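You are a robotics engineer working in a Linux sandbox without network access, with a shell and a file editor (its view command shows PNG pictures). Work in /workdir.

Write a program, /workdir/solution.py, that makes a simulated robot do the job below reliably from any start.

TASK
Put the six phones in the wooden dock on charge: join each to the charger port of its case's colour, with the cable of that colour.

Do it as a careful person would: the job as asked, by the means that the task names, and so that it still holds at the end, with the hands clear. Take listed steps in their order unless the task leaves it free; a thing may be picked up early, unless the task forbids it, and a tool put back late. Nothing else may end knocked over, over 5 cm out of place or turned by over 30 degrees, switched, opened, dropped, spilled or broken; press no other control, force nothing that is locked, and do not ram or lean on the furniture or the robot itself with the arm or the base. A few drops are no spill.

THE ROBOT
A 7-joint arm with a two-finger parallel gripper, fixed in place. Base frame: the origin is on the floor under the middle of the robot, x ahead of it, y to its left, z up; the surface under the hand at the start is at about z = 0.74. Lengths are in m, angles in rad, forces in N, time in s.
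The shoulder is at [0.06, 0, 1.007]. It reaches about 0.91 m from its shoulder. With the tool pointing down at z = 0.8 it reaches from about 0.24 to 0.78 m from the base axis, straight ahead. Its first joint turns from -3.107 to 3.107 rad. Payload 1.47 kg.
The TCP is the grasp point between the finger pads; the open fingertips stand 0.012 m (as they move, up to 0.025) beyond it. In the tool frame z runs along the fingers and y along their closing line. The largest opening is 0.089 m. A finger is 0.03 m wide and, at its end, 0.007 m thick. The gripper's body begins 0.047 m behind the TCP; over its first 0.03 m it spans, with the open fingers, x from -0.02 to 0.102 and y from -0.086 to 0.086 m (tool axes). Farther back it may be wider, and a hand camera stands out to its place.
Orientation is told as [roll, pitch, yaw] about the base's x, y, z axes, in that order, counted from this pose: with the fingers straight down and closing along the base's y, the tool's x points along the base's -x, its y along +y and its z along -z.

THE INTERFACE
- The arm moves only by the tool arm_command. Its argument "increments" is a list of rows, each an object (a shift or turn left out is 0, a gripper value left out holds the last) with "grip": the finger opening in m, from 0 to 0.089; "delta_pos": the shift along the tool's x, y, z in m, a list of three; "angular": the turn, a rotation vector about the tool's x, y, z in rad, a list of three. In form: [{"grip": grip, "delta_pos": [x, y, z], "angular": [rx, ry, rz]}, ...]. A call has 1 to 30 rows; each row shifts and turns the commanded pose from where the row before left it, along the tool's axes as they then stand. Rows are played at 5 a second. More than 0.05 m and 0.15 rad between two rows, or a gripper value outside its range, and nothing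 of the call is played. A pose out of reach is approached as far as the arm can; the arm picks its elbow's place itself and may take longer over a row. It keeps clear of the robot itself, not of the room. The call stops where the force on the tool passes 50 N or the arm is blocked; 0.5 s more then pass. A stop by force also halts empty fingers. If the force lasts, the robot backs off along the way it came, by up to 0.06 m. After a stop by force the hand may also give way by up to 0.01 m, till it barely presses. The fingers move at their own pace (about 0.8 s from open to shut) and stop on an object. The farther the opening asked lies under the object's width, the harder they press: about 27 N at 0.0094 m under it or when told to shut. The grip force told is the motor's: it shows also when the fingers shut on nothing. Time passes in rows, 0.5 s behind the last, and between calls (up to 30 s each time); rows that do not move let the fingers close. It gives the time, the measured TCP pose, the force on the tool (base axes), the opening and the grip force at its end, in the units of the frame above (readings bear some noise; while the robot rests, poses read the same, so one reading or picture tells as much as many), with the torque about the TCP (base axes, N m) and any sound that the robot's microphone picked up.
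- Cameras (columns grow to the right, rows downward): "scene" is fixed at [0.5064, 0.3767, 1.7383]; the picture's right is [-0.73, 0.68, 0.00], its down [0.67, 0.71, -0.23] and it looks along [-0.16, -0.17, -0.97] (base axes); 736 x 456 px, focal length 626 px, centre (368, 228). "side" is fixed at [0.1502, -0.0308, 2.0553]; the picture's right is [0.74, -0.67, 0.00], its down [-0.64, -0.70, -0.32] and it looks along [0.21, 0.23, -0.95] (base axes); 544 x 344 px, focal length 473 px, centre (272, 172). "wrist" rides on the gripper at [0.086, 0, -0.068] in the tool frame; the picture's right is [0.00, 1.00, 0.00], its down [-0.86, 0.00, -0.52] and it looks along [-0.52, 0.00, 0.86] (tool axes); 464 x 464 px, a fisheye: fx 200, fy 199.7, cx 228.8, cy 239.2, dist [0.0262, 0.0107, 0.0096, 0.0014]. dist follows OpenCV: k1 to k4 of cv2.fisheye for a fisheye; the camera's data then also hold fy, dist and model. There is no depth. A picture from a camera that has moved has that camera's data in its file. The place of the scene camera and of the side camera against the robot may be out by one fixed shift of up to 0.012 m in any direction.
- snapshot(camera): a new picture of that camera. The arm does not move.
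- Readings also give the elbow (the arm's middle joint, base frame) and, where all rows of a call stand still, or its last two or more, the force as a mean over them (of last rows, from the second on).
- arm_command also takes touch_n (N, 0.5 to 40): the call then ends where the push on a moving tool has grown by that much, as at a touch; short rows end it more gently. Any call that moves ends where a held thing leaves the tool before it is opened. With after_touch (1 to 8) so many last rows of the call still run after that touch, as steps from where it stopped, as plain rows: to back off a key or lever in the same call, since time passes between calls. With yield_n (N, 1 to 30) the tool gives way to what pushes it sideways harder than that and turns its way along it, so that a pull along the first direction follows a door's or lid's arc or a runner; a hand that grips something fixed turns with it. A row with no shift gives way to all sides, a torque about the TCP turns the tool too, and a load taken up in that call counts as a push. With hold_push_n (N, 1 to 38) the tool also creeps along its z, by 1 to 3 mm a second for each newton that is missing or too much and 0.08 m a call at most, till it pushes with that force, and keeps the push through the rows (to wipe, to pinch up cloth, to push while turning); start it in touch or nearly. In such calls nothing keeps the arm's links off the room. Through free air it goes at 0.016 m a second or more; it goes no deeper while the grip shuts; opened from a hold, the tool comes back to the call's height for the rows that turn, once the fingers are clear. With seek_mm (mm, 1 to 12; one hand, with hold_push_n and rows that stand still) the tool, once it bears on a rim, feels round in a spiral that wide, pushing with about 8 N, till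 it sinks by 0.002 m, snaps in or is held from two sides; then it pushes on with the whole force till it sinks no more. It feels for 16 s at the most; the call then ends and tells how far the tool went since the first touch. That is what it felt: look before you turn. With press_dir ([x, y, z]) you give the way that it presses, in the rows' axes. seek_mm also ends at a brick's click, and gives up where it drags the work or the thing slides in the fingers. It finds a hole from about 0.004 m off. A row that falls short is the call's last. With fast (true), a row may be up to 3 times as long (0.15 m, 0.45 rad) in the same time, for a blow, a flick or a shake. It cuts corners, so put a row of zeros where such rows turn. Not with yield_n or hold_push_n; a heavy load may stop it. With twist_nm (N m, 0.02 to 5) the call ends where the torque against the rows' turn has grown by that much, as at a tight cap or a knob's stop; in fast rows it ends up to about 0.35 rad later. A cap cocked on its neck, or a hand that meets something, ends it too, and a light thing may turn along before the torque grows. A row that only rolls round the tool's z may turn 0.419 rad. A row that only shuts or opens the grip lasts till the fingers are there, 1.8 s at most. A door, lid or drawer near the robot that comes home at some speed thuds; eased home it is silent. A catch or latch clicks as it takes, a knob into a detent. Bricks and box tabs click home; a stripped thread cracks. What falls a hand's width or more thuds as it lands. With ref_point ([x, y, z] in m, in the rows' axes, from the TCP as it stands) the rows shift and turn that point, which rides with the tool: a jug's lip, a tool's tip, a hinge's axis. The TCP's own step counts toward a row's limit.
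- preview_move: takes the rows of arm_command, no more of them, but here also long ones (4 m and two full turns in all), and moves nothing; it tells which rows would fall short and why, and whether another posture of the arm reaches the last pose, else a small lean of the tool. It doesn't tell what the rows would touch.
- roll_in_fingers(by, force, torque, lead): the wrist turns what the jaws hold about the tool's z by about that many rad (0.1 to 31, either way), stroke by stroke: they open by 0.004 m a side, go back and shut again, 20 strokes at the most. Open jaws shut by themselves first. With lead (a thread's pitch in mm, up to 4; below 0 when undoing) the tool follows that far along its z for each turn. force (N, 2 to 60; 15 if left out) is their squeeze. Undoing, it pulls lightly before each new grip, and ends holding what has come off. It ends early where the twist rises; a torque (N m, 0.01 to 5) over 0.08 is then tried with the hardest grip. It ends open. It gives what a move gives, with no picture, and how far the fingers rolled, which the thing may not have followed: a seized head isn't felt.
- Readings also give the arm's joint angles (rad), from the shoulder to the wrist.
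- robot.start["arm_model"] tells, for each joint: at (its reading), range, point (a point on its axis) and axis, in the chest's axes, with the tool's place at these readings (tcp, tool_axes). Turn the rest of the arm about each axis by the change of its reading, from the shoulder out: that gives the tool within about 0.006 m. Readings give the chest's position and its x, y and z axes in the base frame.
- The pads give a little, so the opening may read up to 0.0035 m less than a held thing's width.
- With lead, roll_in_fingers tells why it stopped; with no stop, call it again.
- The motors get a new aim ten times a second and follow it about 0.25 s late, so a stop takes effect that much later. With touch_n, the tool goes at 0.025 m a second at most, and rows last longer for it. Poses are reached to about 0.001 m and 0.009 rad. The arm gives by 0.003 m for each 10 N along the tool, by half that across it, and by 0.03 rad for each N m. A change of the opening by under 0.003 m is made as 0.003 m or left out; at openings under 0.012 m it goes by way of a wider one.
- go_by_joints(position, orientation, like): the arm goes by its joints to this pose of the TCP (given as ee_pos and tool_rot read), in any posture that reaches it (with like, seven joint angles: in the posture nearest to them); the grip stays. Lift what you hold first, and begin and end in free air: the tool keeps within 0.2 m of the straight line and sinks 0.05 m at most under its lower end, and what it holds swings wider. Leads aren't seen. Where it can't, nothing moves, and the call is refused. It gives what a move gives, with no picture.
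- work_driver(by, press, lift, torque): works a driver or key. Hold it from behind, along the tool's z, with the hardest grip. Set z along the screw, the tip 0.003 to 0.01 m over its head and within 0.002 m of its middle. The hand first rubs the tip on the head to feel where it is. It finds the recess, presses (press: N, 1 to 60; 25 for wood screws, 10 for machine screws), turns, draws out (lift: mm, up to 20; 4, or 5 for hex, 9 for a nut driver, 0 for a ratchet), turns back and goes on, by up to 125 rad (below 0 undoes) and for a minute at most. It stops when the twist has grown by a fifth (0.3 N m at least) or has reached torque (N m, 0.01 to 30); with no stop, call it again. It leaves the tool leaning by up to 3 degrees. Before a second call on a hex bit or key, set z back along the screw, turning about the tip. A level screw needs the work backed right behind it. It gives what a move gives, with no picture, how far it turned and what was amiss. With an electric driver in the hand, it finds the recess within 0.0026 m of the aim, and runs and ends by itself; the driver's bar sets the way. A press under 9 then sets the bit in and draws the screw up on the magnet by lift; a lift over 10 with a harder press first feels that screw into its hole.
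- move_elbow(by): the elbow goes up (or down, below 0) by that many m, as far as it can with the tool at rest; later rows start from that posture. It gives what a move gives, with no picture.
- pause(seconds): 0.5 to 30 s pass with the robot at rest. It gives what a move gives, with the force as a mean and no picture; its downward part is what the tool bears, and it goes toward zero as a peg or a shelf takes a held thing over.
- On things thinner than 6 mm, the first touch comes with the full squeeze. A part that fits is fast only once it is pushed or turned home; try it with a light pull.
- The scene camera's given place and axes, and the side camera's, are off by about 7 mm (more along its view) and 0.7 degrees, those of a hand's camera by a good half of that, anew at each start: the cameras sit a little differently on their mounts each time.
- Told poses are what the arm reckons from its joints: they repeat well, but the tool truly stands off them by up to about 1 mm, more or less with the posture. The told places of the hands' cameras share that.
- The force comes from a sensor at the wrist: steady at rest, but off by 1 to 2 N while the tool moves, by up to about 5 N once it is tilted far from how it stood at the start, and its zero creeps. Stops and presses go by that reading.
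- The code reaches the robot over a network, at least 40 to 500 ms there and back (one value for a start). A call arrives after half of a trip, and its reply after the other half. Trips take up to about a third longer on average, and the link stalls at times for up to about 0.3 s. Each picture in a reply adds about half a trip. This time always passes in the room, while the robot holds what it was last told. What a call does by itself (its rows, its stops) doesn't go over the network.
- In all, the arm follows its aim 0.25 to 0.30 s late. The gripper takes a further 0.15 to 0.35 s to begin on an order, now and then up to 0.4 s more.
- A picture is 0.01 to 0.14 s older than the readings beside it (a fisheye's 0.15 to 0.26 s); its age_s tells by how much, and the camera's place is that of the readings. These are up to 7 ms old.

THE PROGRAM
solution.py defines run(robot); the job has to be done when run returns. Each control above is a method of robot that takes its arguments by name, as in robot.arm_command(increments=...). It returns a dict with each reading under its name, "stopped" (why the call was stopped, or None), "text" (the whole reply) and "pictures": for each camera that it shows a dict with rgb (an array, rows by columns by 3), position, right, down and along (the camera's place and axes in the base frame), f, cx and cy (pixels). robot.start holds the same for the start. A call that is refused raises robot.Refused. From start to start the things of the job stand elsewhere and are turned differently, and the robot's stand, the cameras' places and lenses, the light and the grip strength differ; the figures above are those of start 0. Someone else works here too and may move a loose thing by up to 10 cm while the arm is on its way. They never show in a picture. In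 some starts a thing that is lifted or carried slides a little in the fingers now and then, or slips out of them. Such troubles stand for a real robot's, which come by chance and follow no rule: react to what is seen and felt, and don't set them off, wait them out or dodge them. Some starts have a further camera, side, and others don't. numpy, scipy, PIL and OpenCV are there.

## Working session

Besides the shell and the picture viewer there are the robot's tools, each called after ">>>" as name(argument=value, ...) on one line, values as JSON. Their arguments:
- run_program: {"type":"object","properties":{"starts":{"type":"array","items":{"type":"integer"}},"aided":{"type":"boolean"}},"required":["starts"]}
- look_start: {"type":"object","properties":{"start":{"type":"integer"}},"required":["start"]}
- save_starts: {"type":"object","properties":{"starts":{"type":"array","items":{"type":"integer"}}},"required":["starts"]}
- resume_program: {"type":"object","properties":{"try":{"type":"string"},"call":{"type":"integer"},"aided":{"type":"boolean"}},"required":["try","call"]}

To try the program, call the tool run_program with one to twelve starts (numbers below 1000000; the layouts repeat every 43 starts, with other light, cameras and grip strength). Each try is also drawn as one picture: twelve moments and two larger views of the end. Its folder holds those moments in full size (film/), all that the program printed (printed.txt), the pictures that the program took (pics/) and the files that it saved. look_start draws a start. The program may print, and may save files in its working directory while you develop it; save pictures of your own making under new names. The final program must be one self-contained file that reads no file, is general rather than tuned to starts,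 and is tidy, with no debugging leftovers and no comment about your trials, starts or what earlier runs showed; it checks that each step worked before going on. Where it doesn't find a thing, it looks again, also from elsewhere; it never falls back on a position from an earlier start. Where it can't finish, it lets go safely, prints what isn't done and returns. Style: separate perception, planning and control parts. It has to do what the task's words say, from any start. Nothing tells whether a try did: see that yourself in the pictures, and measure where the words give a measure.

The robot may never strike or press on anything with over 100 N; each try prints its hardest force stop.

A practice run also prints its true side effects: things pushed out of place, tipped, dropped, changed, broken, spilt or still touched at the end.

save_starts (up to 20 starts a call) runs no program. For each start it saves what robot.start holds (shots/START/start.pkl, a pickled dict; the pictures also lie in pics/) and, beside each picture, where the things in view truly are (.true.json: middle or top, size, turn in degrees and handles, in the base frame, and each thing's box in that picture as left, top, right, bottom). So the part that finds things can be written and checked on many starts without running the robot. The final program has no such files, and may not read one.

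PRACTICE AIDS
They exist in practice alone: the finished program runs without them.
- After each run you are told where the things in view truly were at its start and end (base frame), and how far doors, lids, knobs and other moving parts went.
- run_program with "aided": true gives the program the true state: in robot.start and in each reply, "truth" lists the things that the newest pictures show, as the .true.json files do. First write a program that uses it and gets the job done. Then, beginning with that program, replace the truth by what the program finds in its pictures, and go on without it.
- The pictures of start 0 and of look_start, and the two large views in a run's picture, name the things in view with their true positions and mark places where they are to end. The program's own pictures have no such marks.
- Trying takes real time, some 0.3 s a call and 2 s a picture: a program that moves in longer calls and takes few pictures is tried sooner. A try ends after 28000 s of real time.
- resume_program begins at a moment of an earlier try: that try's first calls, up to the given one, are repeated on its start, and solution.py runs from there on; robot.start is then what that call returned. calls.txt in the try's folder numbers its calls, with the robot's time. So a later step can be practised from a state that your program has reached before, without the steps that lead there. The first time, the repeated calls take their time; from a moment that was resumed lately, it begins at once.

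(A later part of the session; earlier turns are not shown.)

>>> run_program(starts=[113,114,115,116,117,118,119,120,121,122,123,124])

```text
start 113: the program ran to its end; ended at 793 s after 539 calls; force stops 0; side effects: none; picture: runs/029_start113/film.png
truly, at the start (base frame, m): green usb cable middle [0.186, 0.399, 0.742]; green wide plug middle [0.246, 0.457, 0.744], turned -62.0 degrees; green narrow plug middle [0.267, 0.418, 0.744], turned -62.0 degrees; black usb cable middle [0.24, 0.295, 0.742]; black wide plug middle [0.31, 0.339, 0.744], turned -73.0 degrees; black narrow plug middle [0.323, 0.297, 0.744], turned -73.0 degrees; red usb cable middle [0.344, 0.2, 0.742]; red wide plug middle [0.371, 0.281, 0.744], turned -32.0 degrees; red narrow plug middle [0.403, 0.255, 0.744], turned -32.0 degrees; white usb cable middle [0.399, 0.151, 0.744]; white wide plug middle [0.438, 0.224, 0.744], turned -43.0 degrees; white narrow plug middle [0.465, 0.199, 0.745], turned -38.0 degrees; yellow usb cable middle [0.474, 0.16, 0.742]; yellow wide plug middle [0.546, 0.208, 0.744], turned -79.0 degrees; yellow narrow plug middle [0.554, 0.165, 0.744], turned -79.0 degrees; blue usb cable middle [0.589, -0.016, 0.742]
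truly, at the end (base frame, m): green usb cable middle [0.427, 0.289, 0.769]; green wide plug middle [0.443, 0.358, 0.762], turned -45.0 degrees; green narrow plug middle [0.497, 0.348, 0.797], turned -45.0 degrees; black usb cable middle [0.619, 0.099, 0.768]; black wide plug middle [0.634, 0.167, 0.762], turned -45.0 degrees; black narrow plug middle [0.688, 0.157, 0.797], turned -45.0 degrees; red usb cable middle [0.299, 0.416, 0.769]; red wide plug middle [0.316, 0.486, 0.762], turned -45.0 degrees; red narrow plug middle [0.368, 0.475, 0.797], turned -45.0 degrees; white usb cable middle [0.555, 0.162, 0.768]; white wide plug middle [0.571, 0.231, 0.763], turned -45.0 degrees; white narrow plug middle [0.624, 0.221, 0.797], turned -45.0 degrees; yellow usb cable middle [0.372, 0.349, 0.77]; yellow wide plug middle [0.38, 0.422, 0.762], turned -45.0 degrees; yellow narrow plug middle [0.433, 0.411, 0.797], turned -45.0 degrees; blue usb cable middle [0.491, 0.225, 0.768]
All six phones are on charge.

start 114: the program ran to its end; ended at 826 s after 511 calls; force stops 0; side effects: none; picture: runs/029_start114/film.png
truly, at the start (base frame, m): green usb cable middle [0.291, 0.308, 0.742]; green wide plug middle [0.343, 0.374, 0.744], turned -54.0 degrees; green narrow plug middle [0.369, 0.339, 0.744], turned -54.0 degrees; black usb cable middle [0.321, 0.201, 0.742]; black wide plug middle [0.356, 0.276, 0.744], turned -40.0 degrees; black narrow plug middle [0.39, 0.248, 0.744], turned -40.0 degrees; red usb cable middle [0.4, 0.135, 0.742]; red wide plug middle [0.454, 0.199, 0.744], turned -56.0 degrees; red narrow plug middle [0.479, 0.163, 0.744], turned -56.0 degrees; white usb cable middle [0.483, 0.04, 0.742]; white wide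 plug middle [0.509, 0.119, 0.744], turned -34.0 degrees; white narrow plug middle [0.546, 0.095, 0.744], turned -34.0 degrees; yellow usb cable middle [0.563, -0.04, 0.742]; yellow wide plug middle [0.572, 0.043, 0.744], turned -21.0 degrees; yellow narrow plug middle [0.613, 0.028, 0.744], turned -21.0 degrees; blue usb cable middle [0.695, -0.022, 0.742]
truly, at the end (base frame, m): green usb cable middle [0.498, 0.219, 0.767]; green wide plug middle [0.514, 0.288, 0.762], turned -45.0 degrees; green narrow plug middle [0.567, 0.277, 0.797], turned -45.0 degrees; black usb cable middle [0.689, 0.028, 0.768]; black wide plug middle [0.705, 0.097, 0.762], turned -45.0 degrees; black narrow plug middle [0.759, 0.086, 0.797], turned -45.0 degrees; red usb cable middle [0.371, 0.345, 0.769]; red wide plug middle [0.387, 0.415, 0.762], turned -45.0 degrees; red narrow plug middle [0.44, 0.405, 0.797], turned -44.0 degrees; white usb cable middle [0.625, 0.092, 0.767]; white wide plug middle [0.641, 0.16, 0.762], turned -45.0 degrees; white narrow plug middle [0.695, 0.15, 0.796], turned -45.0 degrees; yellow usb cable middle [0.434, 0.282, 0.767]; yellow wide plug middle [0.451, 0.351, 0.762], turned -45.0 degrees; yellow narrow plug middle [0.504, 0.341, 0.797], turned -45.0 degrees; blue usb cable middle [0.559, 0.155, 0.769]
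All six phones are on charge.

start 115: the program ran to its end; ended at 791 s after 474 calls; force stops 0; side effects: none; picture: runs/029_start115/film.png
truly, at the start (base frame, m): green usb cable middle [0.189, 0.377, 0.742]; green wide plug middle [0.254, 0.429, 0.744], turned -67.0 degrees; green narrow plug middle [0.271, 0.388, 0.744], turned -67.0 degrees; black usb cable middle [0.337, 0.21, 0.742]; black wide plug middle [0.33, 0.293, 0.744], turned -10.0 degrees; black narrow plug middle [0.373, 0.285, 0.744], turned -10.0 degrees; red usb cable middle [0.351, 0.173, 0.744]; red wide plug middle [0.409, 0.239, 0.745], turned -58.0 degrees; red narrow plug middle [0.439, 0.178, 0.744], turned -73.0 degrees; white usb cable middle [0.49, 0.136, 0.742]; white wide plug middle [0.527, 0.211, 0.744], turned -42.0 degrees; white narrow plug middle [0.56, 0.182, 0.744], turned -42.0 degrees; yellow usb cable middle [0.427, 0.048, 0.742]; yellow wide plug middle [0.501, 0.088, 0.744], turned -77.0 degrees; yellow narrow plug middle [0.511, 0.045, 0.744], turned -77.0 degrees; blue usb cable middle [0.572, 0.037, 0.742]
truly, at the end (base frame, m): green usb cable middle [0.462, 0.254, 0.77]; green wide plug middle [0.479, 0.323, 0.762], turned -45.0 degrees; green narrow plug middle [0.532, 0.313, 0.797], turned -45.0 degrees; black usb cable middle [0.654, 0.063, 0.768]; black wide plug middle [0.67, 0.132, 0.763], turned -45.0 degrees; black narrow plug middle [0.723, 0.122, 0.797], turned -45.0 degrees; red usb cable middle [0.335, 0.381, 0.769]; red wide plug middle [0.351, 0.45, 0.763], turned -45.0 degrees; red narrow plug middle [0.405, 0.441, 0.797], turned -45.0 degrees; white usb cable middle [0.589, 0.126, 0.77]; white wide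 plug middle [0.606, 0.196, 0.762], turned -45.0 degrees; white narrow plug middle [0.659, 0.185, 0.797], turned -45.0 degrees; yellow usb cable middle [0.399, 0.317, 0.768]; yellow wide plug middle [0.415, 0.387, 0.762], turned -45.0 degrees; yellow narrow plug middle [0.469, 0.377, 0.797], turned -45.0 degrees; blue usb cable middle [0.533, 0.187, 0.767]
All six phones are on charge.

start 116: the program ran to its end; ended at 841 s after 442 calls; force stops 0; side effects: none; picture: runs/029_start116/film.png
truly, at the start (base frame, m): green usb cable middle [0.183, 0.449, 0.742]; green wide plug middle [0.203, 0.53, 0.744], turned -29.0 degrees; green narrow plug middle [0.241, 0.51, 0.744], turned -29.0 degrees; black usb cable middle [0.253, 0.36, 0.742]; black wide plug middle [0.304, 0.425, 0.744], turned -54.0 degrees; black narrow plug middle [0.331, 0.39, 0.744], turned -54.0 degrees; red usb cable middle [0.353, 0.292, 0.742]; red wide plug middle [0.394, 0.365, 0.744], turned -45.0 degrees; red narrow plug middle [0.426, 0.334, 0.744], turned -45.0 degrees; white usb cable middle [0.341, 0.212, 0.742]; white wide plug middle [0.394, 0.277, 0.744], turned -54.0 degrees; white narrow plug middle [0.42, 0.241, 0.744], turned -54.0 degrees; yellow usb cable middle [0.469, 0.147, 0.742]; yellow wide plug middle [0.515, 0.218, 0.744], turned -48.0 degrees; yellow narrow plug middle [0.544, 0.185, 0.744], turned -48.0 degrees; blue usb cable middle [0.482, 0.006, 0.742]
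truly, at the end (base frame, m): green usb cable middle [0.391, 0.325, 0.769]; green wide plug middle [0.408, 0.394, 0.762], turned -45.0 degrees; green narrow plug middle [0.461, 0.383, 0.797], turned -45.0 degrees; black usb cable middle [0.583, 0.134, 0.767]; black wide plug middle [0.599, 0.203, 0.761], turned -45.0 degrees; black narrow plug middle [0.653, 0.193, 0.797], turned -45.0 degrees; red usb cable middle [0.264, 0.452, 0.769]; red wide plug middle [0.281, 0.521, 0.762], turned -45.0 degrees; red narrow plug middle [0.334, 0.511, 0.797], turned -45.0 degrees; white usb cable middle [0.518, 0.197, 0.77]; white wide plug middle [0.535, 0.266, 0.762], turned -45.0 degrees; white narrow plug middle [0.588, 0.256, 0.797], turned -45.0 degrees; yellow usb cable middle [0.328, 0.388, 0.768]; yellow wide plug middle [0.344, 0.458, 0.762], turned -45.0 degrees; yellow narrow plug middle [0.397, 0.447, 0.797], turned -45.0 degrees; blue usb cable middle [0.455, 0.261, 0.768]
All six phones are on charge.

start 117: the program ran to its end; ended at 790 s after 475 calls; force stops 0; side effects: none; picture: runs/029_start117/film.png
truly, at the start (base frame, m): green usb cable middle [0.242, 0.387, 0.744]; green wide plug middle [0.292, 0.455, 0.744], turned -52.0 degrees; green narrow plug middle [0.319, 0.419, 0.745], turned -51.0 degrees; black usb cable middle [0.309, 0.403, 0.742]; black wide plug middle [0.368, 0.463, 0.744], turned -60.0 degrees; black narrow plug middle [0.39, 0.425, 0.744], turned -60.0 degrees; red usb cable middle [0.388, 0.293, 0.742]; red wide plug middle [0.443, 0.357, 0.744], turned -56.0 degrees; red narrow plug middle [0.467, 0.321, 0.744], turned -56.0 degrees; white usb cable middle [0.496, 0.259, 0.742]; white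 wide plug middle [0.56, 0.313, 0.744], turned -65.0 degrees; white narrow plug middle [0.579, 0.273, 0.744], turned -65.0 degrees; yellow usb cable middle [0.587, 0.127, 0.742]; yellow wide plug middle [0.59, 0.211, 0.744], turned -17.0 degrees; yellow narrow plug middle [0.632, 0.199, 0.744], turned -17.0 degrees; blue usb cable middle [0.679, 0.035, 0.742]
truly, at the end (base frame, m): green usb cable middle [0.497, 0.36, 0.769]; green wide plug middle [0.514, 0.429, 0.763], turned -46.0 degrees; green narrow plug middle [0.567, 0.418, 0.797], turned -45.0 degrees; black usb cable middle [0.689, 0.169, 0.769]; black wide plug middle [0.705, 0.238, 0.762], turned -45.0 degrees; black narrow plug middle [0.759, 0.228, 0.797], turned -45.0 degrees; red usb cable middle [0.371, 0.487, 0.768]; red wide plug middle [0.387, 0.557, 0.762], turned -45.0 degrees; red narrow plug middle [0.44, 0.546, 0.797], turned -45.0 degrees; white usb cable middle [0.624, 0.232, 0.77]; white wide plug middle [0.641, 0.301, 0.762], turned -45.0 degrees; white narrow plug middle [0.695, 0.292, 0.797], turned -45.0 degrees; yellow usb cable middle [0.434, 0.423, 0.767]; yellow wide plug middle [0.45, 0.493, 0.762], turned -45.0 degrees; yellow narrow plug middle [0.504, 0.482, 0.797], turned -45.0 degrees; blue usb cable middle [0.56, 0.296, 0.77]
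All six phones are on charge.

start 118: the program ran to its end; ended at 839 s after 513 calls; force stops 0; side effects: none; picture: runs/029_start118/film.png
truly, at the start (base frame, m): green usb cable middle [0.354, 0.145, 0.742]; green wide plug middle [0.437, 0.136, 0.744], turned -111.0 degrees; green narrow plug middle [0.421, 0.095, 0.744], turned -111.0 degrees; black usb cable middle [0.384, 0.004, 0.742]; black wide plug middle [0.455, 0.048, 0.744], turned -74.0 degrees; black narrow plug middle [0.467, 0.005, 0.744], turned -74.0 degrees; red usb cable middle [0.373, -0.09, 0.742]; red wide plug middle [0.446, -0.049, 0.744], turned -76.0 degrees; red narrow plug middle [0.456, -0.092, 0.744], turned -76.0 degrees; white usb cable middle [0.407, -0.255, 0.744]; white wide plug middle [0.456, -0.194, 0.744], turned -56.0 degrees; white narrow plug middle [0.481, -0.23, 0.744], turned -56.0 degrees; yellow usb cable middle [0.29, -0.26, 0.742]; yellow wide plug middle [0.37, -0.284, 0.744], turned -122.0 degrees; yellow narrow plug middle [0.347, -0.322, 0.744], turned -122.0 degrees; blue usb cable middle [0.403, -0.401, 0.742]
truly, at the end (base frame, m): green usb cable middle [0.456, -0.146, 0.769]; green wide plug middle [0.517, -0.11, 0.762], turned -90.0 degrees; green narrow plug middle [0.546, -0.155, 0.797], turned -91.0 degrees; black usb cable middle [0.457, -0.417, 0.769]; black wide plug middle [0.517, -0.38, 0.763], turned -90.0 degrees; black narrow plug middle [0.548, -0.425, 0.797], turned -90.0 degrees; red usb cable middle [0.456, 0.033, 0.768]; red wide plug middle [0.517, 0.07, 0.762], turned -90.0 degrees; red narrow plug middle [0.547, 0.025, 0.797], turned -90.0 degrees; white usb cable middle [0.459, -0.323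, 0.772]; white wide plug middle [0.517, -0.29, 0.762], turned -90.0 degrees; white narrow plug middle [0.548, -0.336, 0.797], turned -90.0 degrees; yellow usb cable middle [0.457, -0.058, 0.768]; yellow wide plug middle [0.517, -0.02, 0.762], turned -90.0 degrees; yellow narrow plug middle [0.548, -0.065, 0.797], turned -90.0 degrees; blue usb cable middle [0.456, -0.237, 0.768]
All six phones are on charge.

start 119: the program ran to its end; ended at 733 s after 506 calls; force stops 0; side effects: none; picture: runs/029_start119/film.png
truly, at the start (base frame, m): green usb cable middle [0.284, 0.413, 0.742]; green wide plug middle [0.332, 0.481, 0.744], turned -51.0 degrees; green narrow plug middle [0.36, 0.447, 0.744], turned -51.0 degrees; black usb cable middle [0.374, 0.308, 0.742]; black wide plug middle [0.371, 0.386, 0.744], turned -18.0 degrees; black narrow plug middle [0.417, 0.386, 0.744], turned -17.0 degrees; red usb cable middle [0.402, 0.292, 0.745]; red wide plug middle [0.468, 0.344, 0.745], turned -67.0 degrees; red narrow plug middle [0.484, 0.303, 0.744], turned -67.0 degrees; white usb cable middle [0.388, 0.197, 0.742]; white wide plug middle [0.444, 0.259, 0.744], turned -57.0 degrees; white narrow plug middle [0.468, 0.222, 0.744], turned -57.0 degrees; yellow usb cable middle [0.485, 0.176, 0.742]; yellow wide plug middle [0.559, 0.213, 0.744], turned -79.0 degrees; yellow narrow plug middle [0.568, 0.17, 0.744], turned -79.0 degrees; blue usb cable middle [0.632, -0.006, 0.742]
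truly, at the end (base frame, m): green usb cable middle [0.497, 0.29, 0.769]; green wide plug middle [0.514, 0.359, 0.762], turned -45.0 degrees; green narrow plug middle [0.568, 0.348, 0.797], turned -45.0 degrees; black usb cable middle [0.689, 0.099, 0.768]; black wide plug middle [0.705, 0.167, 0.763], turned -45.0 degrees; black narrow plug middle [0.759, 0.157, 0.797], turned -45.0 degrees; red usb cable middle [0.371, 0.417, 0.768]; red wide plug middle [0.387, 0.486, 0.763], turned -45.0 degrees; red narrow plug middle [0.441, 0.476, 0.797], turned -45.0 degrees; white usb cable middle [0.625, 0.162, 0.769]; white wide plug middle [0.641, 0.231, 0.762], turned -45.0 degrees; white narrow plug middle [0.695, 0.22, 0.797], turned -45.0 degrees; yellow usb cable middle [0.435, 0.353, 0.768]; yellow wide plug middle [0.451, 0.422, 0.762], turned -45.0 degrees; yellow narrow plug middle [0.504, 0.412, 0.797], turned -45.0 degrees; blue usb cable middle [0.56, 0.225, 0.769]
All six phones are on charge.

start 120: the program ran to its end; ended at 811 s after 567 calls; force stops 0; side effects: none; picture: runs/029_start120/film.png
truly, at the start (base frame, m): green usb cable middle [0.238, 0.382, 0.742]; green wide plug middle [0.286, 0.45, 0.744], turned -51.0 degrees; green narrow plug middle [0.314, 0.416, 0.744], turned -51.0 degrees; black usb cable middle [0.364, 0.41, 0.742]; black wide plug middle [0.378, 0.492, 0.744], turned -25.0 degrees; black narrow plug middle [0.418, 0.474, 0.744], turned -25.0 degrees; red usb cable middle [0.434, 0.314, 0.742]; red wide plug middle [0.449, 0.396, 0.744], turned -26.0 degrees; red narrow plug middle [0.489, 0.377, 0.744], turned -26.0 degrees; white usb cable middle [0.454, 0.2, 0.742]; white wide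 plug middle [0.471, 0.283, 0.744], turned -25.0 degrees; white narrow plug middle [0.507, 0.264, 0.744], turned -25.0 degrees; yellow usb cable middle [0.485, 0.159, 0.744]; yellow wide plug middle [0.545, 0.219, 0.745], turned -59.0 degrees; yellow narrow plug middle [0.566, 0.18, 0.744], turned -60.0 degrees; blue usb cable middle [0.596, 0.197, 0.742]
truly, at the end (base frame, m): green usb cable middle [0.497, 0.36, 0.769]; green wide plug middle [0.514, 0.429, 0.762], turned -45.0 degrees; green narrow plug middle [0.567, 0.419, 0.797], turned -45.0 degrees; black usb cable middle [0.689, 0.169, 0.765]; black wide plug middle [0.705, 0.238, 0.761], turned -45.0 degrees; black narrow plug middle [0.758, 0.227, 0.797], turned -45.0 degrees; red usb cable middle [0.369, 0.488, 0.769]; red wide plug middle [0.387, 0.557, 0.762], turned -45.0 degrees; red narrow plug middle [0.439, 0.546, 0.797], turned -45.0 degrees; white usb cable middle [0.625, 0.233, 0.764]; white wide plug middle [0.641, 0.302, 0.761], turned -45.0 degrees; white narrow plug middle [0.695, 0.291, 0.795], turned -45.0 degrees; yellow usb cable middle [0.434, 0.424, 0.764]; yellow wide plug middle [0.45, 0.493, 0.762], turned -45.0 degrees; yellow narrow plug middle [0.504, 0.483, 0.796], turned -45.0 degrees; blue usb cable middle [0.608, 0.3, 0.773]
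All six phones are on charge.

start 121: the program ran to its end; ended at 729 s after 511 calls; force stops 0; side effects: none; picture: runs/029_start121/film.png
truly, at the start (base frame, m): green usb cable middle [0.191, 0.425, 0.742]; green wide plug middle [0.198, 0.508, 0.744], turned -20.0 degrees; green narrow plug middle [0.239, 0.494, 0.744], turned -20.0 degrees; black usb cable middle [0.243, 0.381, 0.742]; black wide plug middle [0.295, 0.446, 0.744], turned -54.0 degrees; black narrow plug middle [0.321, 0.41, 0.744], turned -54.0 degrees; red usb cable middle [0.271, 0.244, 0.742]; red wide plug middle [0.328, 0.306, 0.744], turned -58.0 degrees; red narrow plug middle [0.351, 0.269, 0.744], turned -58.0 degrees; white usb cable middle [0.33, 0.198, 0.743]; white wide plug middle [0.402, 0.239, 0.744], turned -76.0 degrees; white narrow plug middle [0.413, 0.197, 0.745], turned -75.0 degrees; yellow usb cable middle [0.432, 0.207, 0.742]; yellow wide plug middle [0.476, 0.278, 0.744], turned -47.0 degrees; yellow narrow plug middle [0.506, 0.246, 0.744], turned -47.0 degrees; blue usb cable middle [0.488, 0.094, 0.742]
truly, at the end (base frame, m): green usb cable middle [0.391, 0.325, 0.769]; green wide plug middle [0.408, 0.394, 0.762], turned -45.0 degrees; green narrow plug middle [0.461, 0.383, 0.797], turned -45.0 degrees; black usb cable middle [0.583, 0.134, 0.769]; black wide plug middle [0.599, 0.203, 0.762], turned -45.0 degrees; black narrow plug middle [0.653, 0.193, 0.797], turned -45.0 degrees; red usb cable middle [0.265, 0.452, 0.768]; red wide plug middle [0.281, 0.521, 0.763], turned -45.0 degrees; red narrow plug middle [0.334, 0.511, 0.797], turned -45.0 degrees; white usb cable middle [0.519, 0.197, 0.769]; white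 wide plug middle [0.535, 0.266, 0.762], turned -45.0 degrees; white narrow plug middle [0.589, 0.256, 0.797], turned -45.0 degrees; yellow usb cable middle [0.328, 0.388, 0.768]; yellow wide plug middle [0.344, 0.458, 0.762], turned -45.0 degrees; yellow narrow plug middle [0.398, 0.448, 0.797], turned -45.0 degrees; blue usb cable middle [0.455, 0.261, 0.767]
All six phones are on charge.

start 122: the program ran to its end; ended at 752 s after 504 calls; force stops 0; side effects: none; picture: runs/029_start122/film.png
truly, at the start (base frame, m): green usb cable middle [0.238, 0.369, 0.742]; green wide plug middle [0.292, 0.432, 0.744], turned -56.0 degrees; green narrow plug middle [0.317, 0.396, 0.744], turned -56.0 degrees; black usb cable middle [0.361, 0.376, 0.742]; black wide plug middle [0.427, 0.427, 0.744], turned -68.0 degrees; black narrow plug middle [0.444, 0.386, 0.744], turned -68.0 degrees; red usb cable middle [0.473, 0.26, 0.742]; red wide plug middle [0.482, 0.343, 0.744], turned -22.0 degrees; red narrow plug middle [0.523, 0.327, 0.744], turned -22.0 degrees; white usb cable middle [0.549, 0.211, 0.742]; white wide plug middle [0.597, 0.28, 0.744], turned -50.0 degrees; white narrow plug middle [0.625, 0.247, 0.744], turned -50.0 degrees; yellow usb cable middle [0.605, 0.133, 0.742]; yellow wide plug middle [0.653, 0.202, 0.744], turned -50.0 degrees; yellow narrow plug middle [0.682, 0.168, 0.744], turned -50.0 degrees; blue usb cable middle [0.683, 0.063, 0.742]
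truly, at the end (base frame, m): green usb cable middle [0.533, 0.324, 0.769]; green wide plug middle [0.549, 0.393, 0.763], turned -45.0 degrees; green narrow plug middle [0.603, 0.383, 0.797], turned -45.0 degrees; black usb cable middle [0.725, 0.134, 0.767]; black wide plug middle [0.74, 0.203, 0.762], turned -45.0 degrees; black narrow plug middle [0.794, 0.193, 0.797], turned -45.0 degrees; red usb cable middle [0.406, 0.452, 0.769]; red wide plug middle [0.422, 0.521, 0.762], turned -45.0 degrees; red narrow plug middle [0.476, 0.511, 0.797], turned -45.0 degrees; white usb cable middle [0.66, 0.197, 0.767]; white wide plug middle [0.677, 0.266, 0.761], turned -45.0 degrees; white narrow plug middle [0.73, 0.256, 0.796], turned -45.0 degrees; yellow usb cable middle [0.47, 0.388, 0.767]; yellow wide plug middle [0.485, 0.457, 0.761], turned -45.0 degrees; yellow narrow plug middle [0.54, 0.447, 0.797], turned -45.0 degrees; blue usb cable middle [0.595, 0.261, 0.769]
All six phones are on charge.

start 123: the program ran to its end; ended at 928 s after 510 calls; force stops 0; side effects: none; picture: runs/029_start123/film.png
truly, at the start (base frame, m): green usb cable middle [0.169, 0.477, 0.742]; green wide plug middle [0.229, 0.534, 0.744], turned -62.0 degrees; green narrow plug middle [0.25, 0.495, 0.744], turned -62.0 degrees; black usb cable middle [0.286, 0.427, 0.742]; black wide plug middle [0.356, 0.472, 0.744], turned -72.0 degrees; black narrow plug middle [0.37, 0.431, 0.744], turned -72.0 degrees; red usb cable middle [0.388, 0.313, 0.742]; red wide plug middle [0.399, 0.396, 0.744], turned -23.0 degrees; red narrow plug middle [0.439, 0.379, 0.744], turned -23.0 degrees; white usb cable middle [0.366, 0.202, 0.742]; white wide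 plug middle [0.417, 0.267, 0.744], turned -53.0 degrees; white narrow plug middle [0.443, 0.232, 0.744], turned -53.0 degrees; yellow usb cable middle [0.532, 0.176, 0.742]; yellow wide plug middle [0.534, 0.259, 0.744], turned -17.0 degrees; yellow narrow plug middle [0.576, 0.247, 0.744], turned -17.0 degrees; blue usb cable middle [0.57, 0.069, 0.742]
truly, at the end (base frame, m): green usb cable middle [0.427, 0.36, 0.767]; green wide plug middle [0.443, 0.429, 0.761], turned -45.0 degrees; green narrow plug middle [0.497, 0.418, 0.797], turned -45.0 degrees; black usb cable middle [0.618, 0.169, 0.766]; black wide plug middle [0.634, 0.238, 0.761], turned -45.0 degrees; black narrow plug middle [0.687, 0.227, 0.797], turned -45.0 degrees; red usb cable middle [0.3, 0.487, 0.767]; red wide plug middle [0.316, 0.557, 0.762], turned -45.0 degrees; red narrow plug middle [0.369, 0.547, 0.797], turned -45.0 degrees; white usb cable middle [0.555, 0.232, 0.768]; white wide plug middle [0.571, 0.301, 0.762], turned -45.0 degrees; white narrow plug middle [0.625, 0.292, 0.797], turned -45.0 degrees; yellow usb cable middle [0.363, 0.423, 0.767]; yellow wide plug middle [0.38, 0.493, 0.762], turned -45.0 degrees; yellow narrow plug middle [0.433, 0.482, 0.797], turned -45.0 degrees; blue usb cable middle [0.49, 0.297, 0.768]
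All six phones are on charge.

start 124: the program ran to its end; ended at 951 s after 660 calls; force stops 0; side effects: none; picture: runs/029_start124/film.png
truly, at the start (base frame, m): green usb cable middle [0.254, 0.454, 0.742]; green wide plug middle [0.316, 0.51, 0.744], turned -63.0 degrees; green narrow plug middle [0.336, 0.471, 0.744], turned -63.0 degrees; black usb cable middle [0.313, 0.377, 0.743]; black wide plug middle [0.389, 0.411, 0.744], turned -81.0 degrees; black narrow plug middle [0.396, 0.367, 0.745], turned -81.0 degrees; red usb cable middle [0.41, 0.366, 0.742]; red wide plug middle [0.487, 0.4, 0.744], turned -82.0 degrees; red narrow plug middle [0.493, 0.357, 0.744], turned -82.0 degrees; white usb cable middle [0.555, 0.182, 0.742]; white wide plug middle [0.579, 0.262, 0.744], turned -32.0 degrees; white narrow plug middle [0.616, 0.239, 0.744], turned -32.0 degrees; yellow usb cable middle [0.636, 0.116, 0.742]; yellow wide plug middle [0.656, 0.198, 0.744], turned -29.0 degrees; yellow narrow plug middle [0.694, 0.177, 0.744], turned -29.0 degrees; blue usb cable middle [0.699, 0.075, 0.742]
truly, at the end (base frame, m): green usb cable middle [0.534, 0.325, 0.766]; green wide plug middle [0.549, 0.393, 0.761], turned -45.0 degrees; green narrow plug middle [0.603, 0.384, 0.797], turned -45.0 degrees; black usb cable middle [0.723, 0.134, 0.768]; black wide plug middle [0.74, 0.203, 0.762], turned -45.0 degrees; black narrow plug middle [0.793, 0.192, 0.797], turned -46.0 degrees; red usb cable middle [0.408, 0.452, 0.763]; red wide plug middle [0.422, 0.521, 0.761], turned -45.0 degrees; red narrow plug middle [0.476, 0.511, 0.797], turned -45.0 degrees; white usb cable middle [0.659, 0.197, 0.77]; white wide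 plug middle [0.676, 0.266, 0.762], turned -45.0 degrees; white narrow plug middle [0.729, 0.256, 0.797], turned -45.0 degrees; yellow usb cable middle [0.466, 0.389, 0.772]; yellow wide plug middle [0.486, 0.458, 0.761], turned -45.0 degrees; yellow narrow plug middle [0.539, 0.447, 0.797], turned -45.0 degrees; blue usb cable middle [0.596, 0.261, 0.768]
All six phones are on charge.
```

```bash
cd /workdir; ls runs/029_start120/ runs/029_start120/film; cat runs/029_start120/printed.txt; cat dev/mont.py
```

```text
runs/029_start120/:
calls.txt
film
film.png
pics
printed.txt
solution.py

runs/029_start120/film:
00_0s.png
01_38s.png
02_73s.png
03_106s.png
04_150s.png
05_209s.png
06_259s.png
07_360s.png
08_494s.png
09_609s.png
10_713s.png
11_811s.png
All six phones are on charge.
import pickle,cv2,numpy as np,sys
def mont(ims,cols,out):
    ims=list(ims)
    while len(ims)%cols: ims.append(ims[0]*0)
    cv2.imwrite(out,np.vstack([np.hstack(ims[j:j+cols]) for j in range(0,len(ims),cols)]))
if __name__=='__main__':
    L=pickle.load(open(sys.argv[1]+'/log.pkl','rb'))
    idx=eval(sys.argv[2]); cols=int(sys.argv[3]); sc=float(sys.argv[4]) if len(sys.argv)>4 else 1
    crop=eval(sys.argv[5]) if len(sys.argv)>5 else None
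    ims=[]
    for i in idx:
        im=L[i][1]['rgb']; im=(cv2.imdecode(im,1) if im.ndim<3 else im)[:,:,::-1]
        if crop: im=im[crop[1]:crop[3],crop[0]:crop[2]]
        im=cv2.resize(im,None,fx=sc,fy=sc,interpolation=cv2.INTER_CUBIC if sc>1 else cv2.INTER_AREA).copy()
        cv2.putText(im,str(i)+' '+str(L[i][4])[-22:],(3,16),0,0.5,(255,0,255),1); ims.append(im)
    mont(ims,cols,'tmp/m.png')
```

View /workdir/runs/029_start120/film.png

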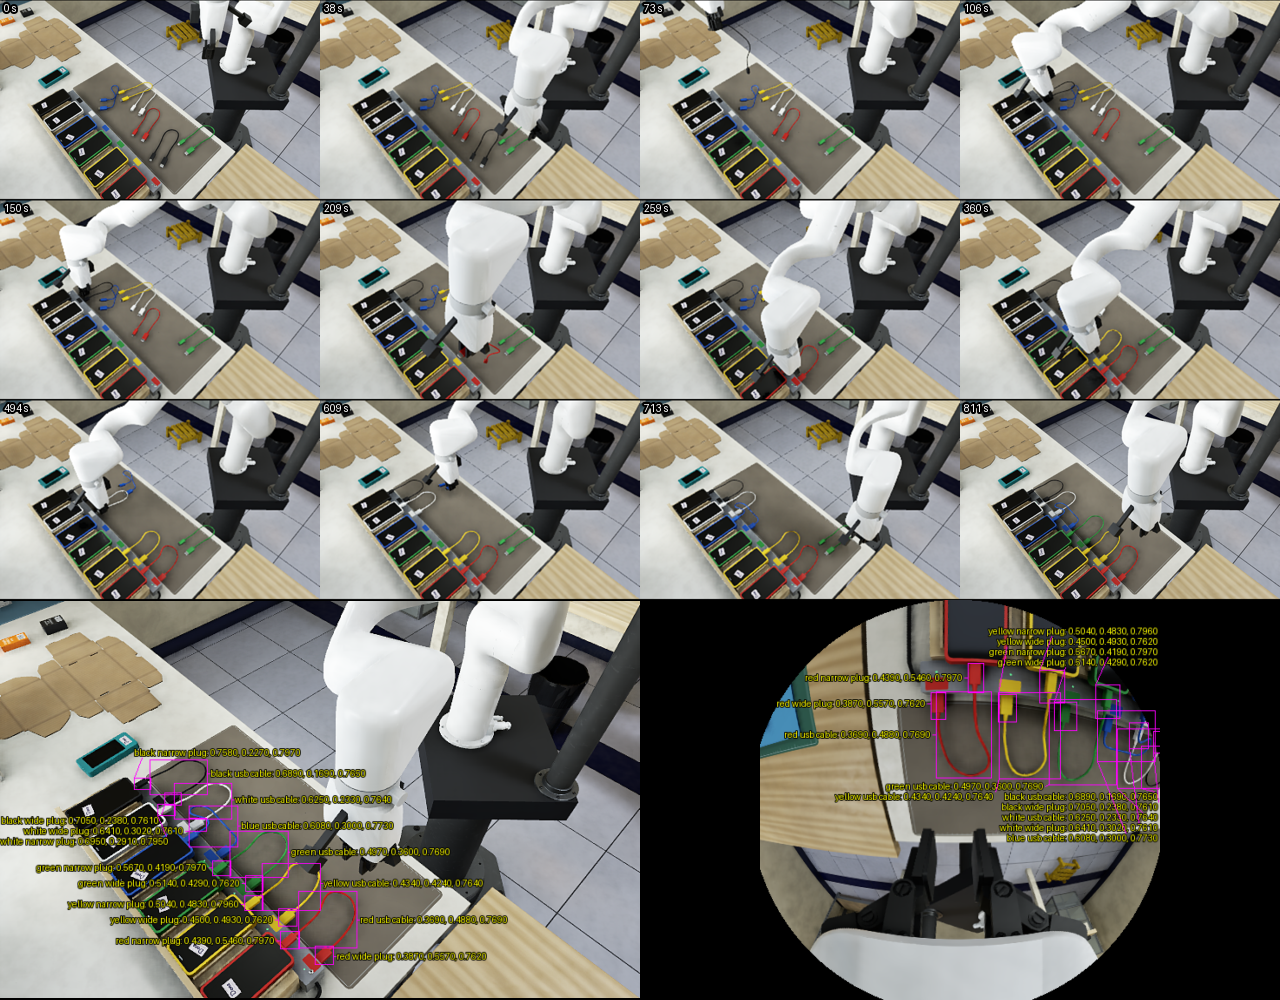

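```bash
cd /workdir; ls runs/029_start120/pics | tail -14; python3 - <<'E'
import cv2,glob,numpy as np
fs=sorted(glob.glob('/workdir/runs/029_start120/pics/*wrist.png'))[-6:]
ims=[cv2.resize(cv2.imread(f)[20:300,90:380],None,fx=1.7,fy=1.7,interpolation=cv2.INTER_CUBIC) for f in fs]
cv2.imwrite('/workdir/tmp/m.png',np.vstack([np.hstack(ims[:3]),np.hstack(ims[3:])]))
ims=[cv2.imread(glob.glob(f'/workdir/runs/029_start{s}/film/11_*.png')[0]) for s in range(113,125)]
print([i.shape for i in ims])
ims=[cv2.resize(i,(640,400)) for i in ims]
cv2.imwrite('/workdir/tmp/m2.png',np.vstack([np.hstack(ims[k:k+3]) for k in range(0,12,3)]))
E
```

```text
596_wrist.json
596_wrist.png
611_wrist.json
611_wrist.png
613_wrist.json
613_wrist.png
615_wrist.json
615_wrist.png
617_wrist.json
617_wrist.png
619_wrist.json
619_wrist.png
621_wrist.json
621_wrist.png
[(400, 640, 3), (400, 640, 3), (400, 640, 3), (400, 640, 3), (400, 640, 3), (400, 640, 3), (400, 640, 3), (400, 640, 3), (400, 640, 3), (400, 640, 3), (400, 640, 3), (400, 640, 3)]
```

View /workdir/tmp/m.png

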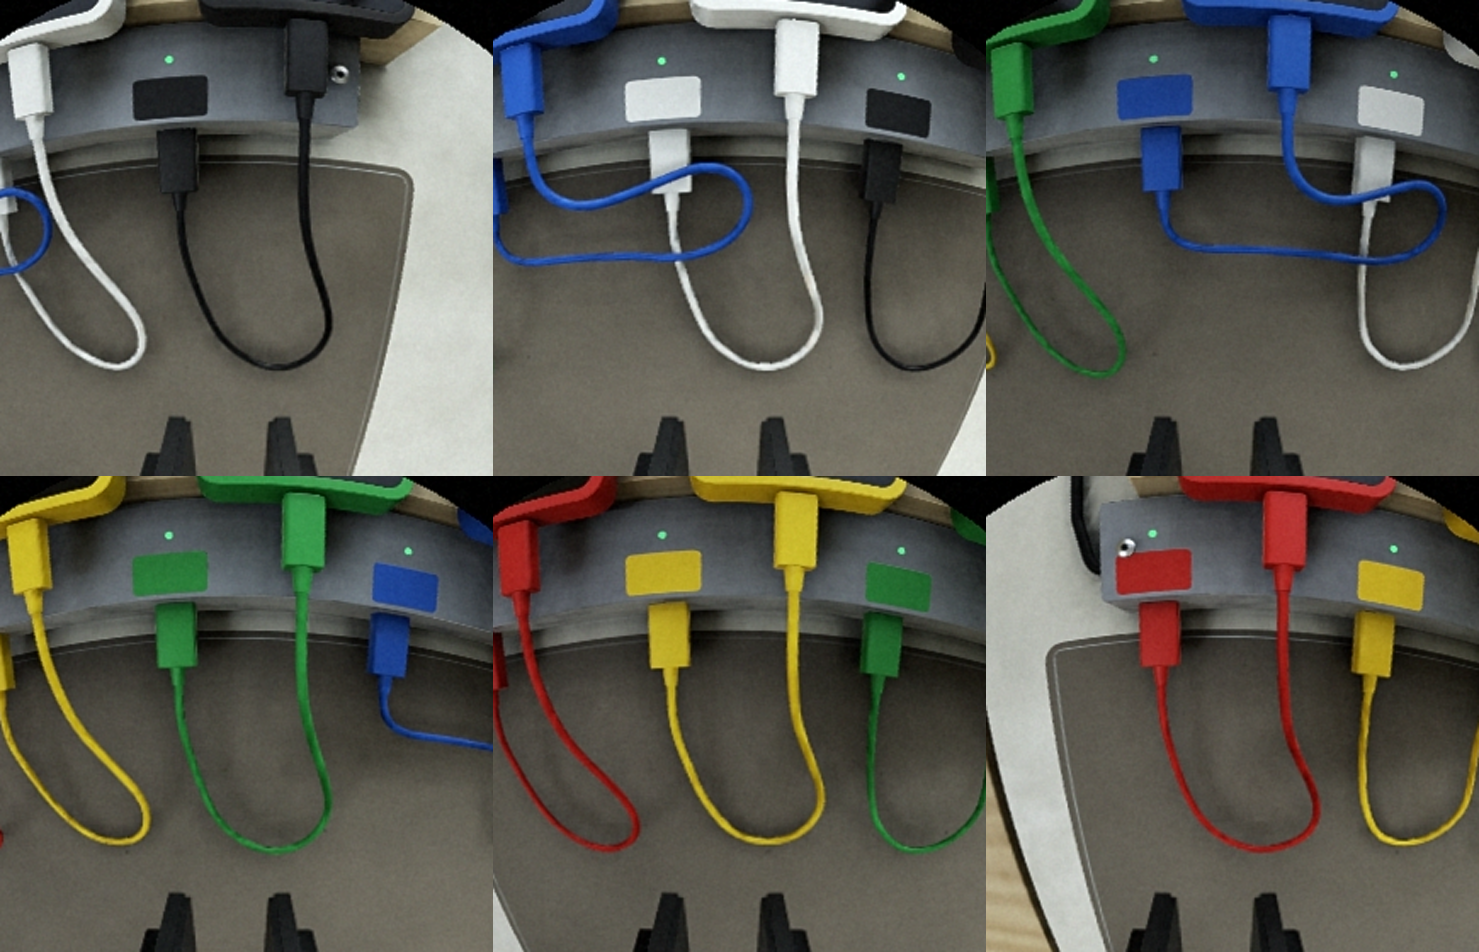

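View /workdir/tmp/m2.png

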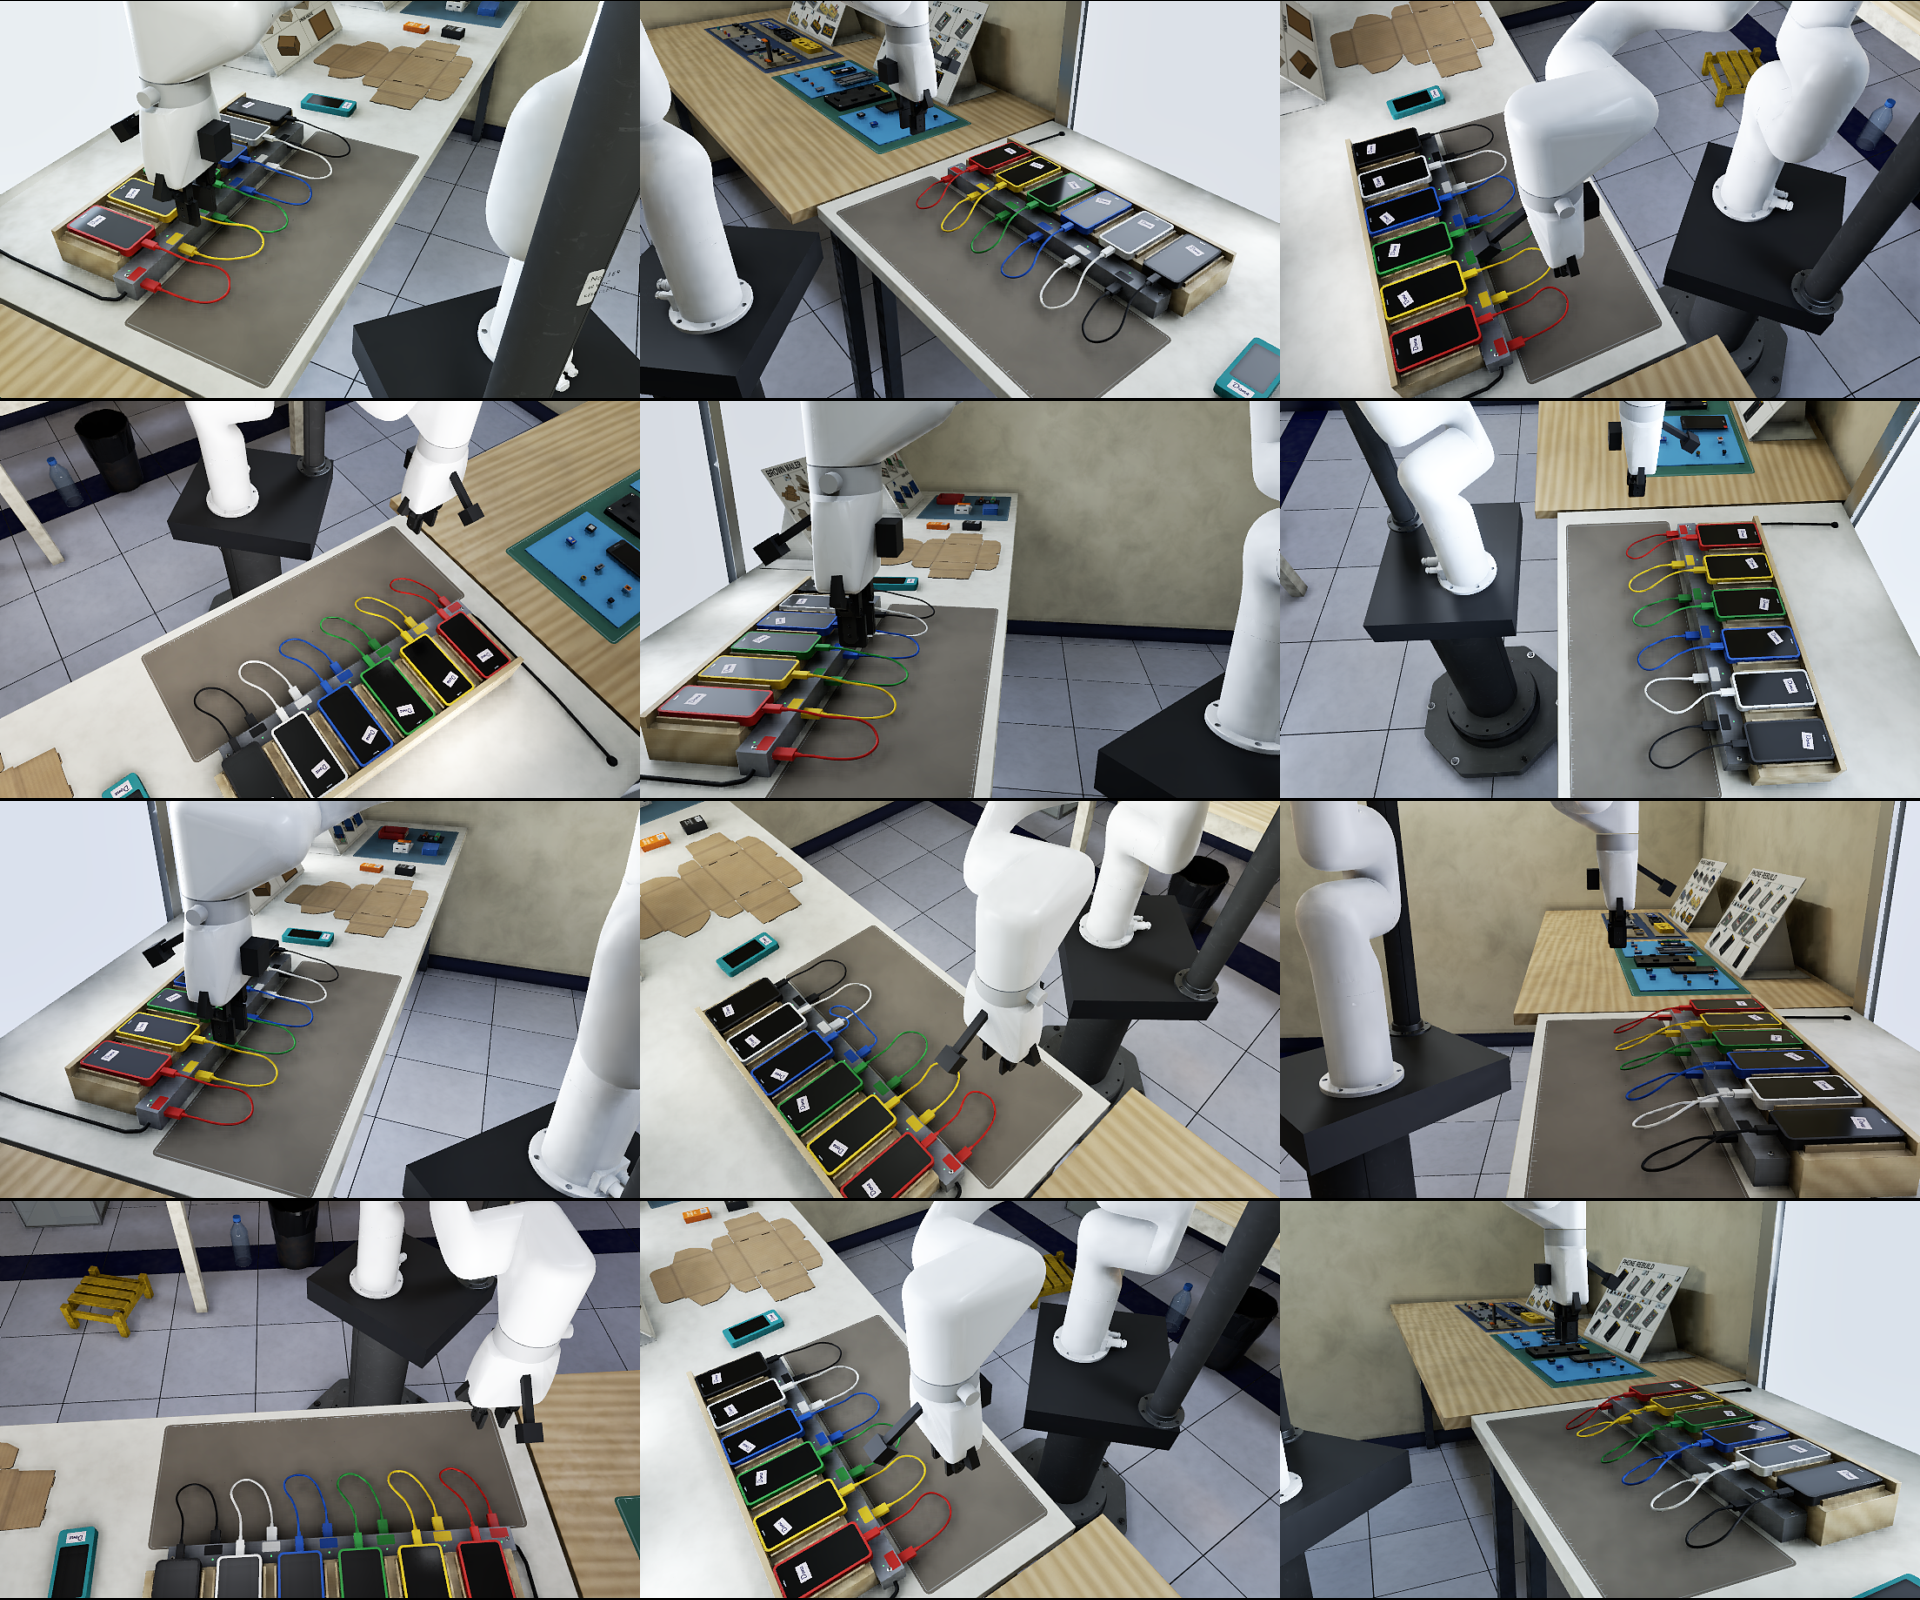

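```bash
cd /workdir; head -c 1200 runs/029_start124/calls.txt; echo; for s in $(seq 113 124); do echo -n "$s: "; grep -ci "left the tool\|slip\|thud\|dropped\|leaves" runs/029_start$s/calls.txt | tr '\n' ' '; grep -c snap runs/029_start$s/calls.txt; done; cut -c1-60 runs/029_start124/calls.txt | sed 's/[0-9.]\+//g' | sort | uniq -c | sort -rn | head -20
python3 - <<'E'
import cv2,glob,numpy as np
ims=[]
for s in range(113,125):
    fs=sorted(glob.glob(f'/workdir/runs/029_start{s}/pics/*wrist.png'))[-6:]
    i=cv2.resize(cv2.imread(fs[2])[10:170,90:380],None,fx=1.6,fy=1.6,interpolation=cv2.INTER_CUBIC).copy()
    cv2.putText(i,str(s),(3,240),0,0.7,(255,0,255),2); ims.append(i)
cv2.imwrite('/workdir/tmp/m.png',np.vstack([np.hstack(ims[k:k+3]) for k in range(0,12,3)]))
E
```

```text
1 3.3 s go_by_joints
2 3.3 s snapshot
3 5.7 s arm_command
4 5.8 s snapshot
5 10.3 s arm_command
6 10.4 s snapshot
7 12.4 s arm_command
8 12.5 s snapshot
9 14.7 s arm_command
10 14.8 s snapshot
11 19.4 s arm_command
12 19.4 s snapshot
13 22.1 s arm_command
14 22.1 s snapshot
15 26.8 s arm_command
16 26.8 s snapshot
17 28.8 s arm_command
18 28.9 s snapshot
19 31.1 s arm_command
20 31.2 s snapshot
21 32.3 s arm_command
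22 35.7 s arm_command
23 36.9 s go_by_joints
24 38.2 s arm_command
25 38.3 s snapshot
26 40.4 s arm_command
27 40.4 s snapshot
28 42.5 s arm_command
29 42.5 s snapshot
30 44.6 s arm_command
31 44.7 s snapshot
32 49.8 s arm_command
33 49.9 s snapshot
34 51.7 s arm_command
35 51.8 s snapshot
36 53.8 s arm_command
37 55.4 s arm_command
38 56.6 s arm_command
39 58.6 s arm_command
40 60.4 s arm_command
41 61.8 s arm_command
42 63.0 s arm_command
43 66.8 s arm_command
44 69.4 s arm_command
45 72.6 s arm_command
46 74.2 s arm_command
47 77.4 s arm_command
48 77.5 s snapshot
49 78.7 s arm_command
50 81.5 s arm_command
51 82.8 s arm_command
52 84.0 s arm_command
53 85.0 s arm_command
54 86.9 s arm_command
55 87.8 s go_by_joints
56 89.2 s arm_command
57 89.2 s snapshot
58 91.3 s 
113: 0 97
114: 0 97
115: 0 83
116: 0 76
117: 0 83
118: 0 90
119: 0 90
120: 0 84
121: 0 90
122: 0 90
123: 0 90
124: 0 114
    534   s arm_command
    114   s snapshot
     12   s go_by_joints
```

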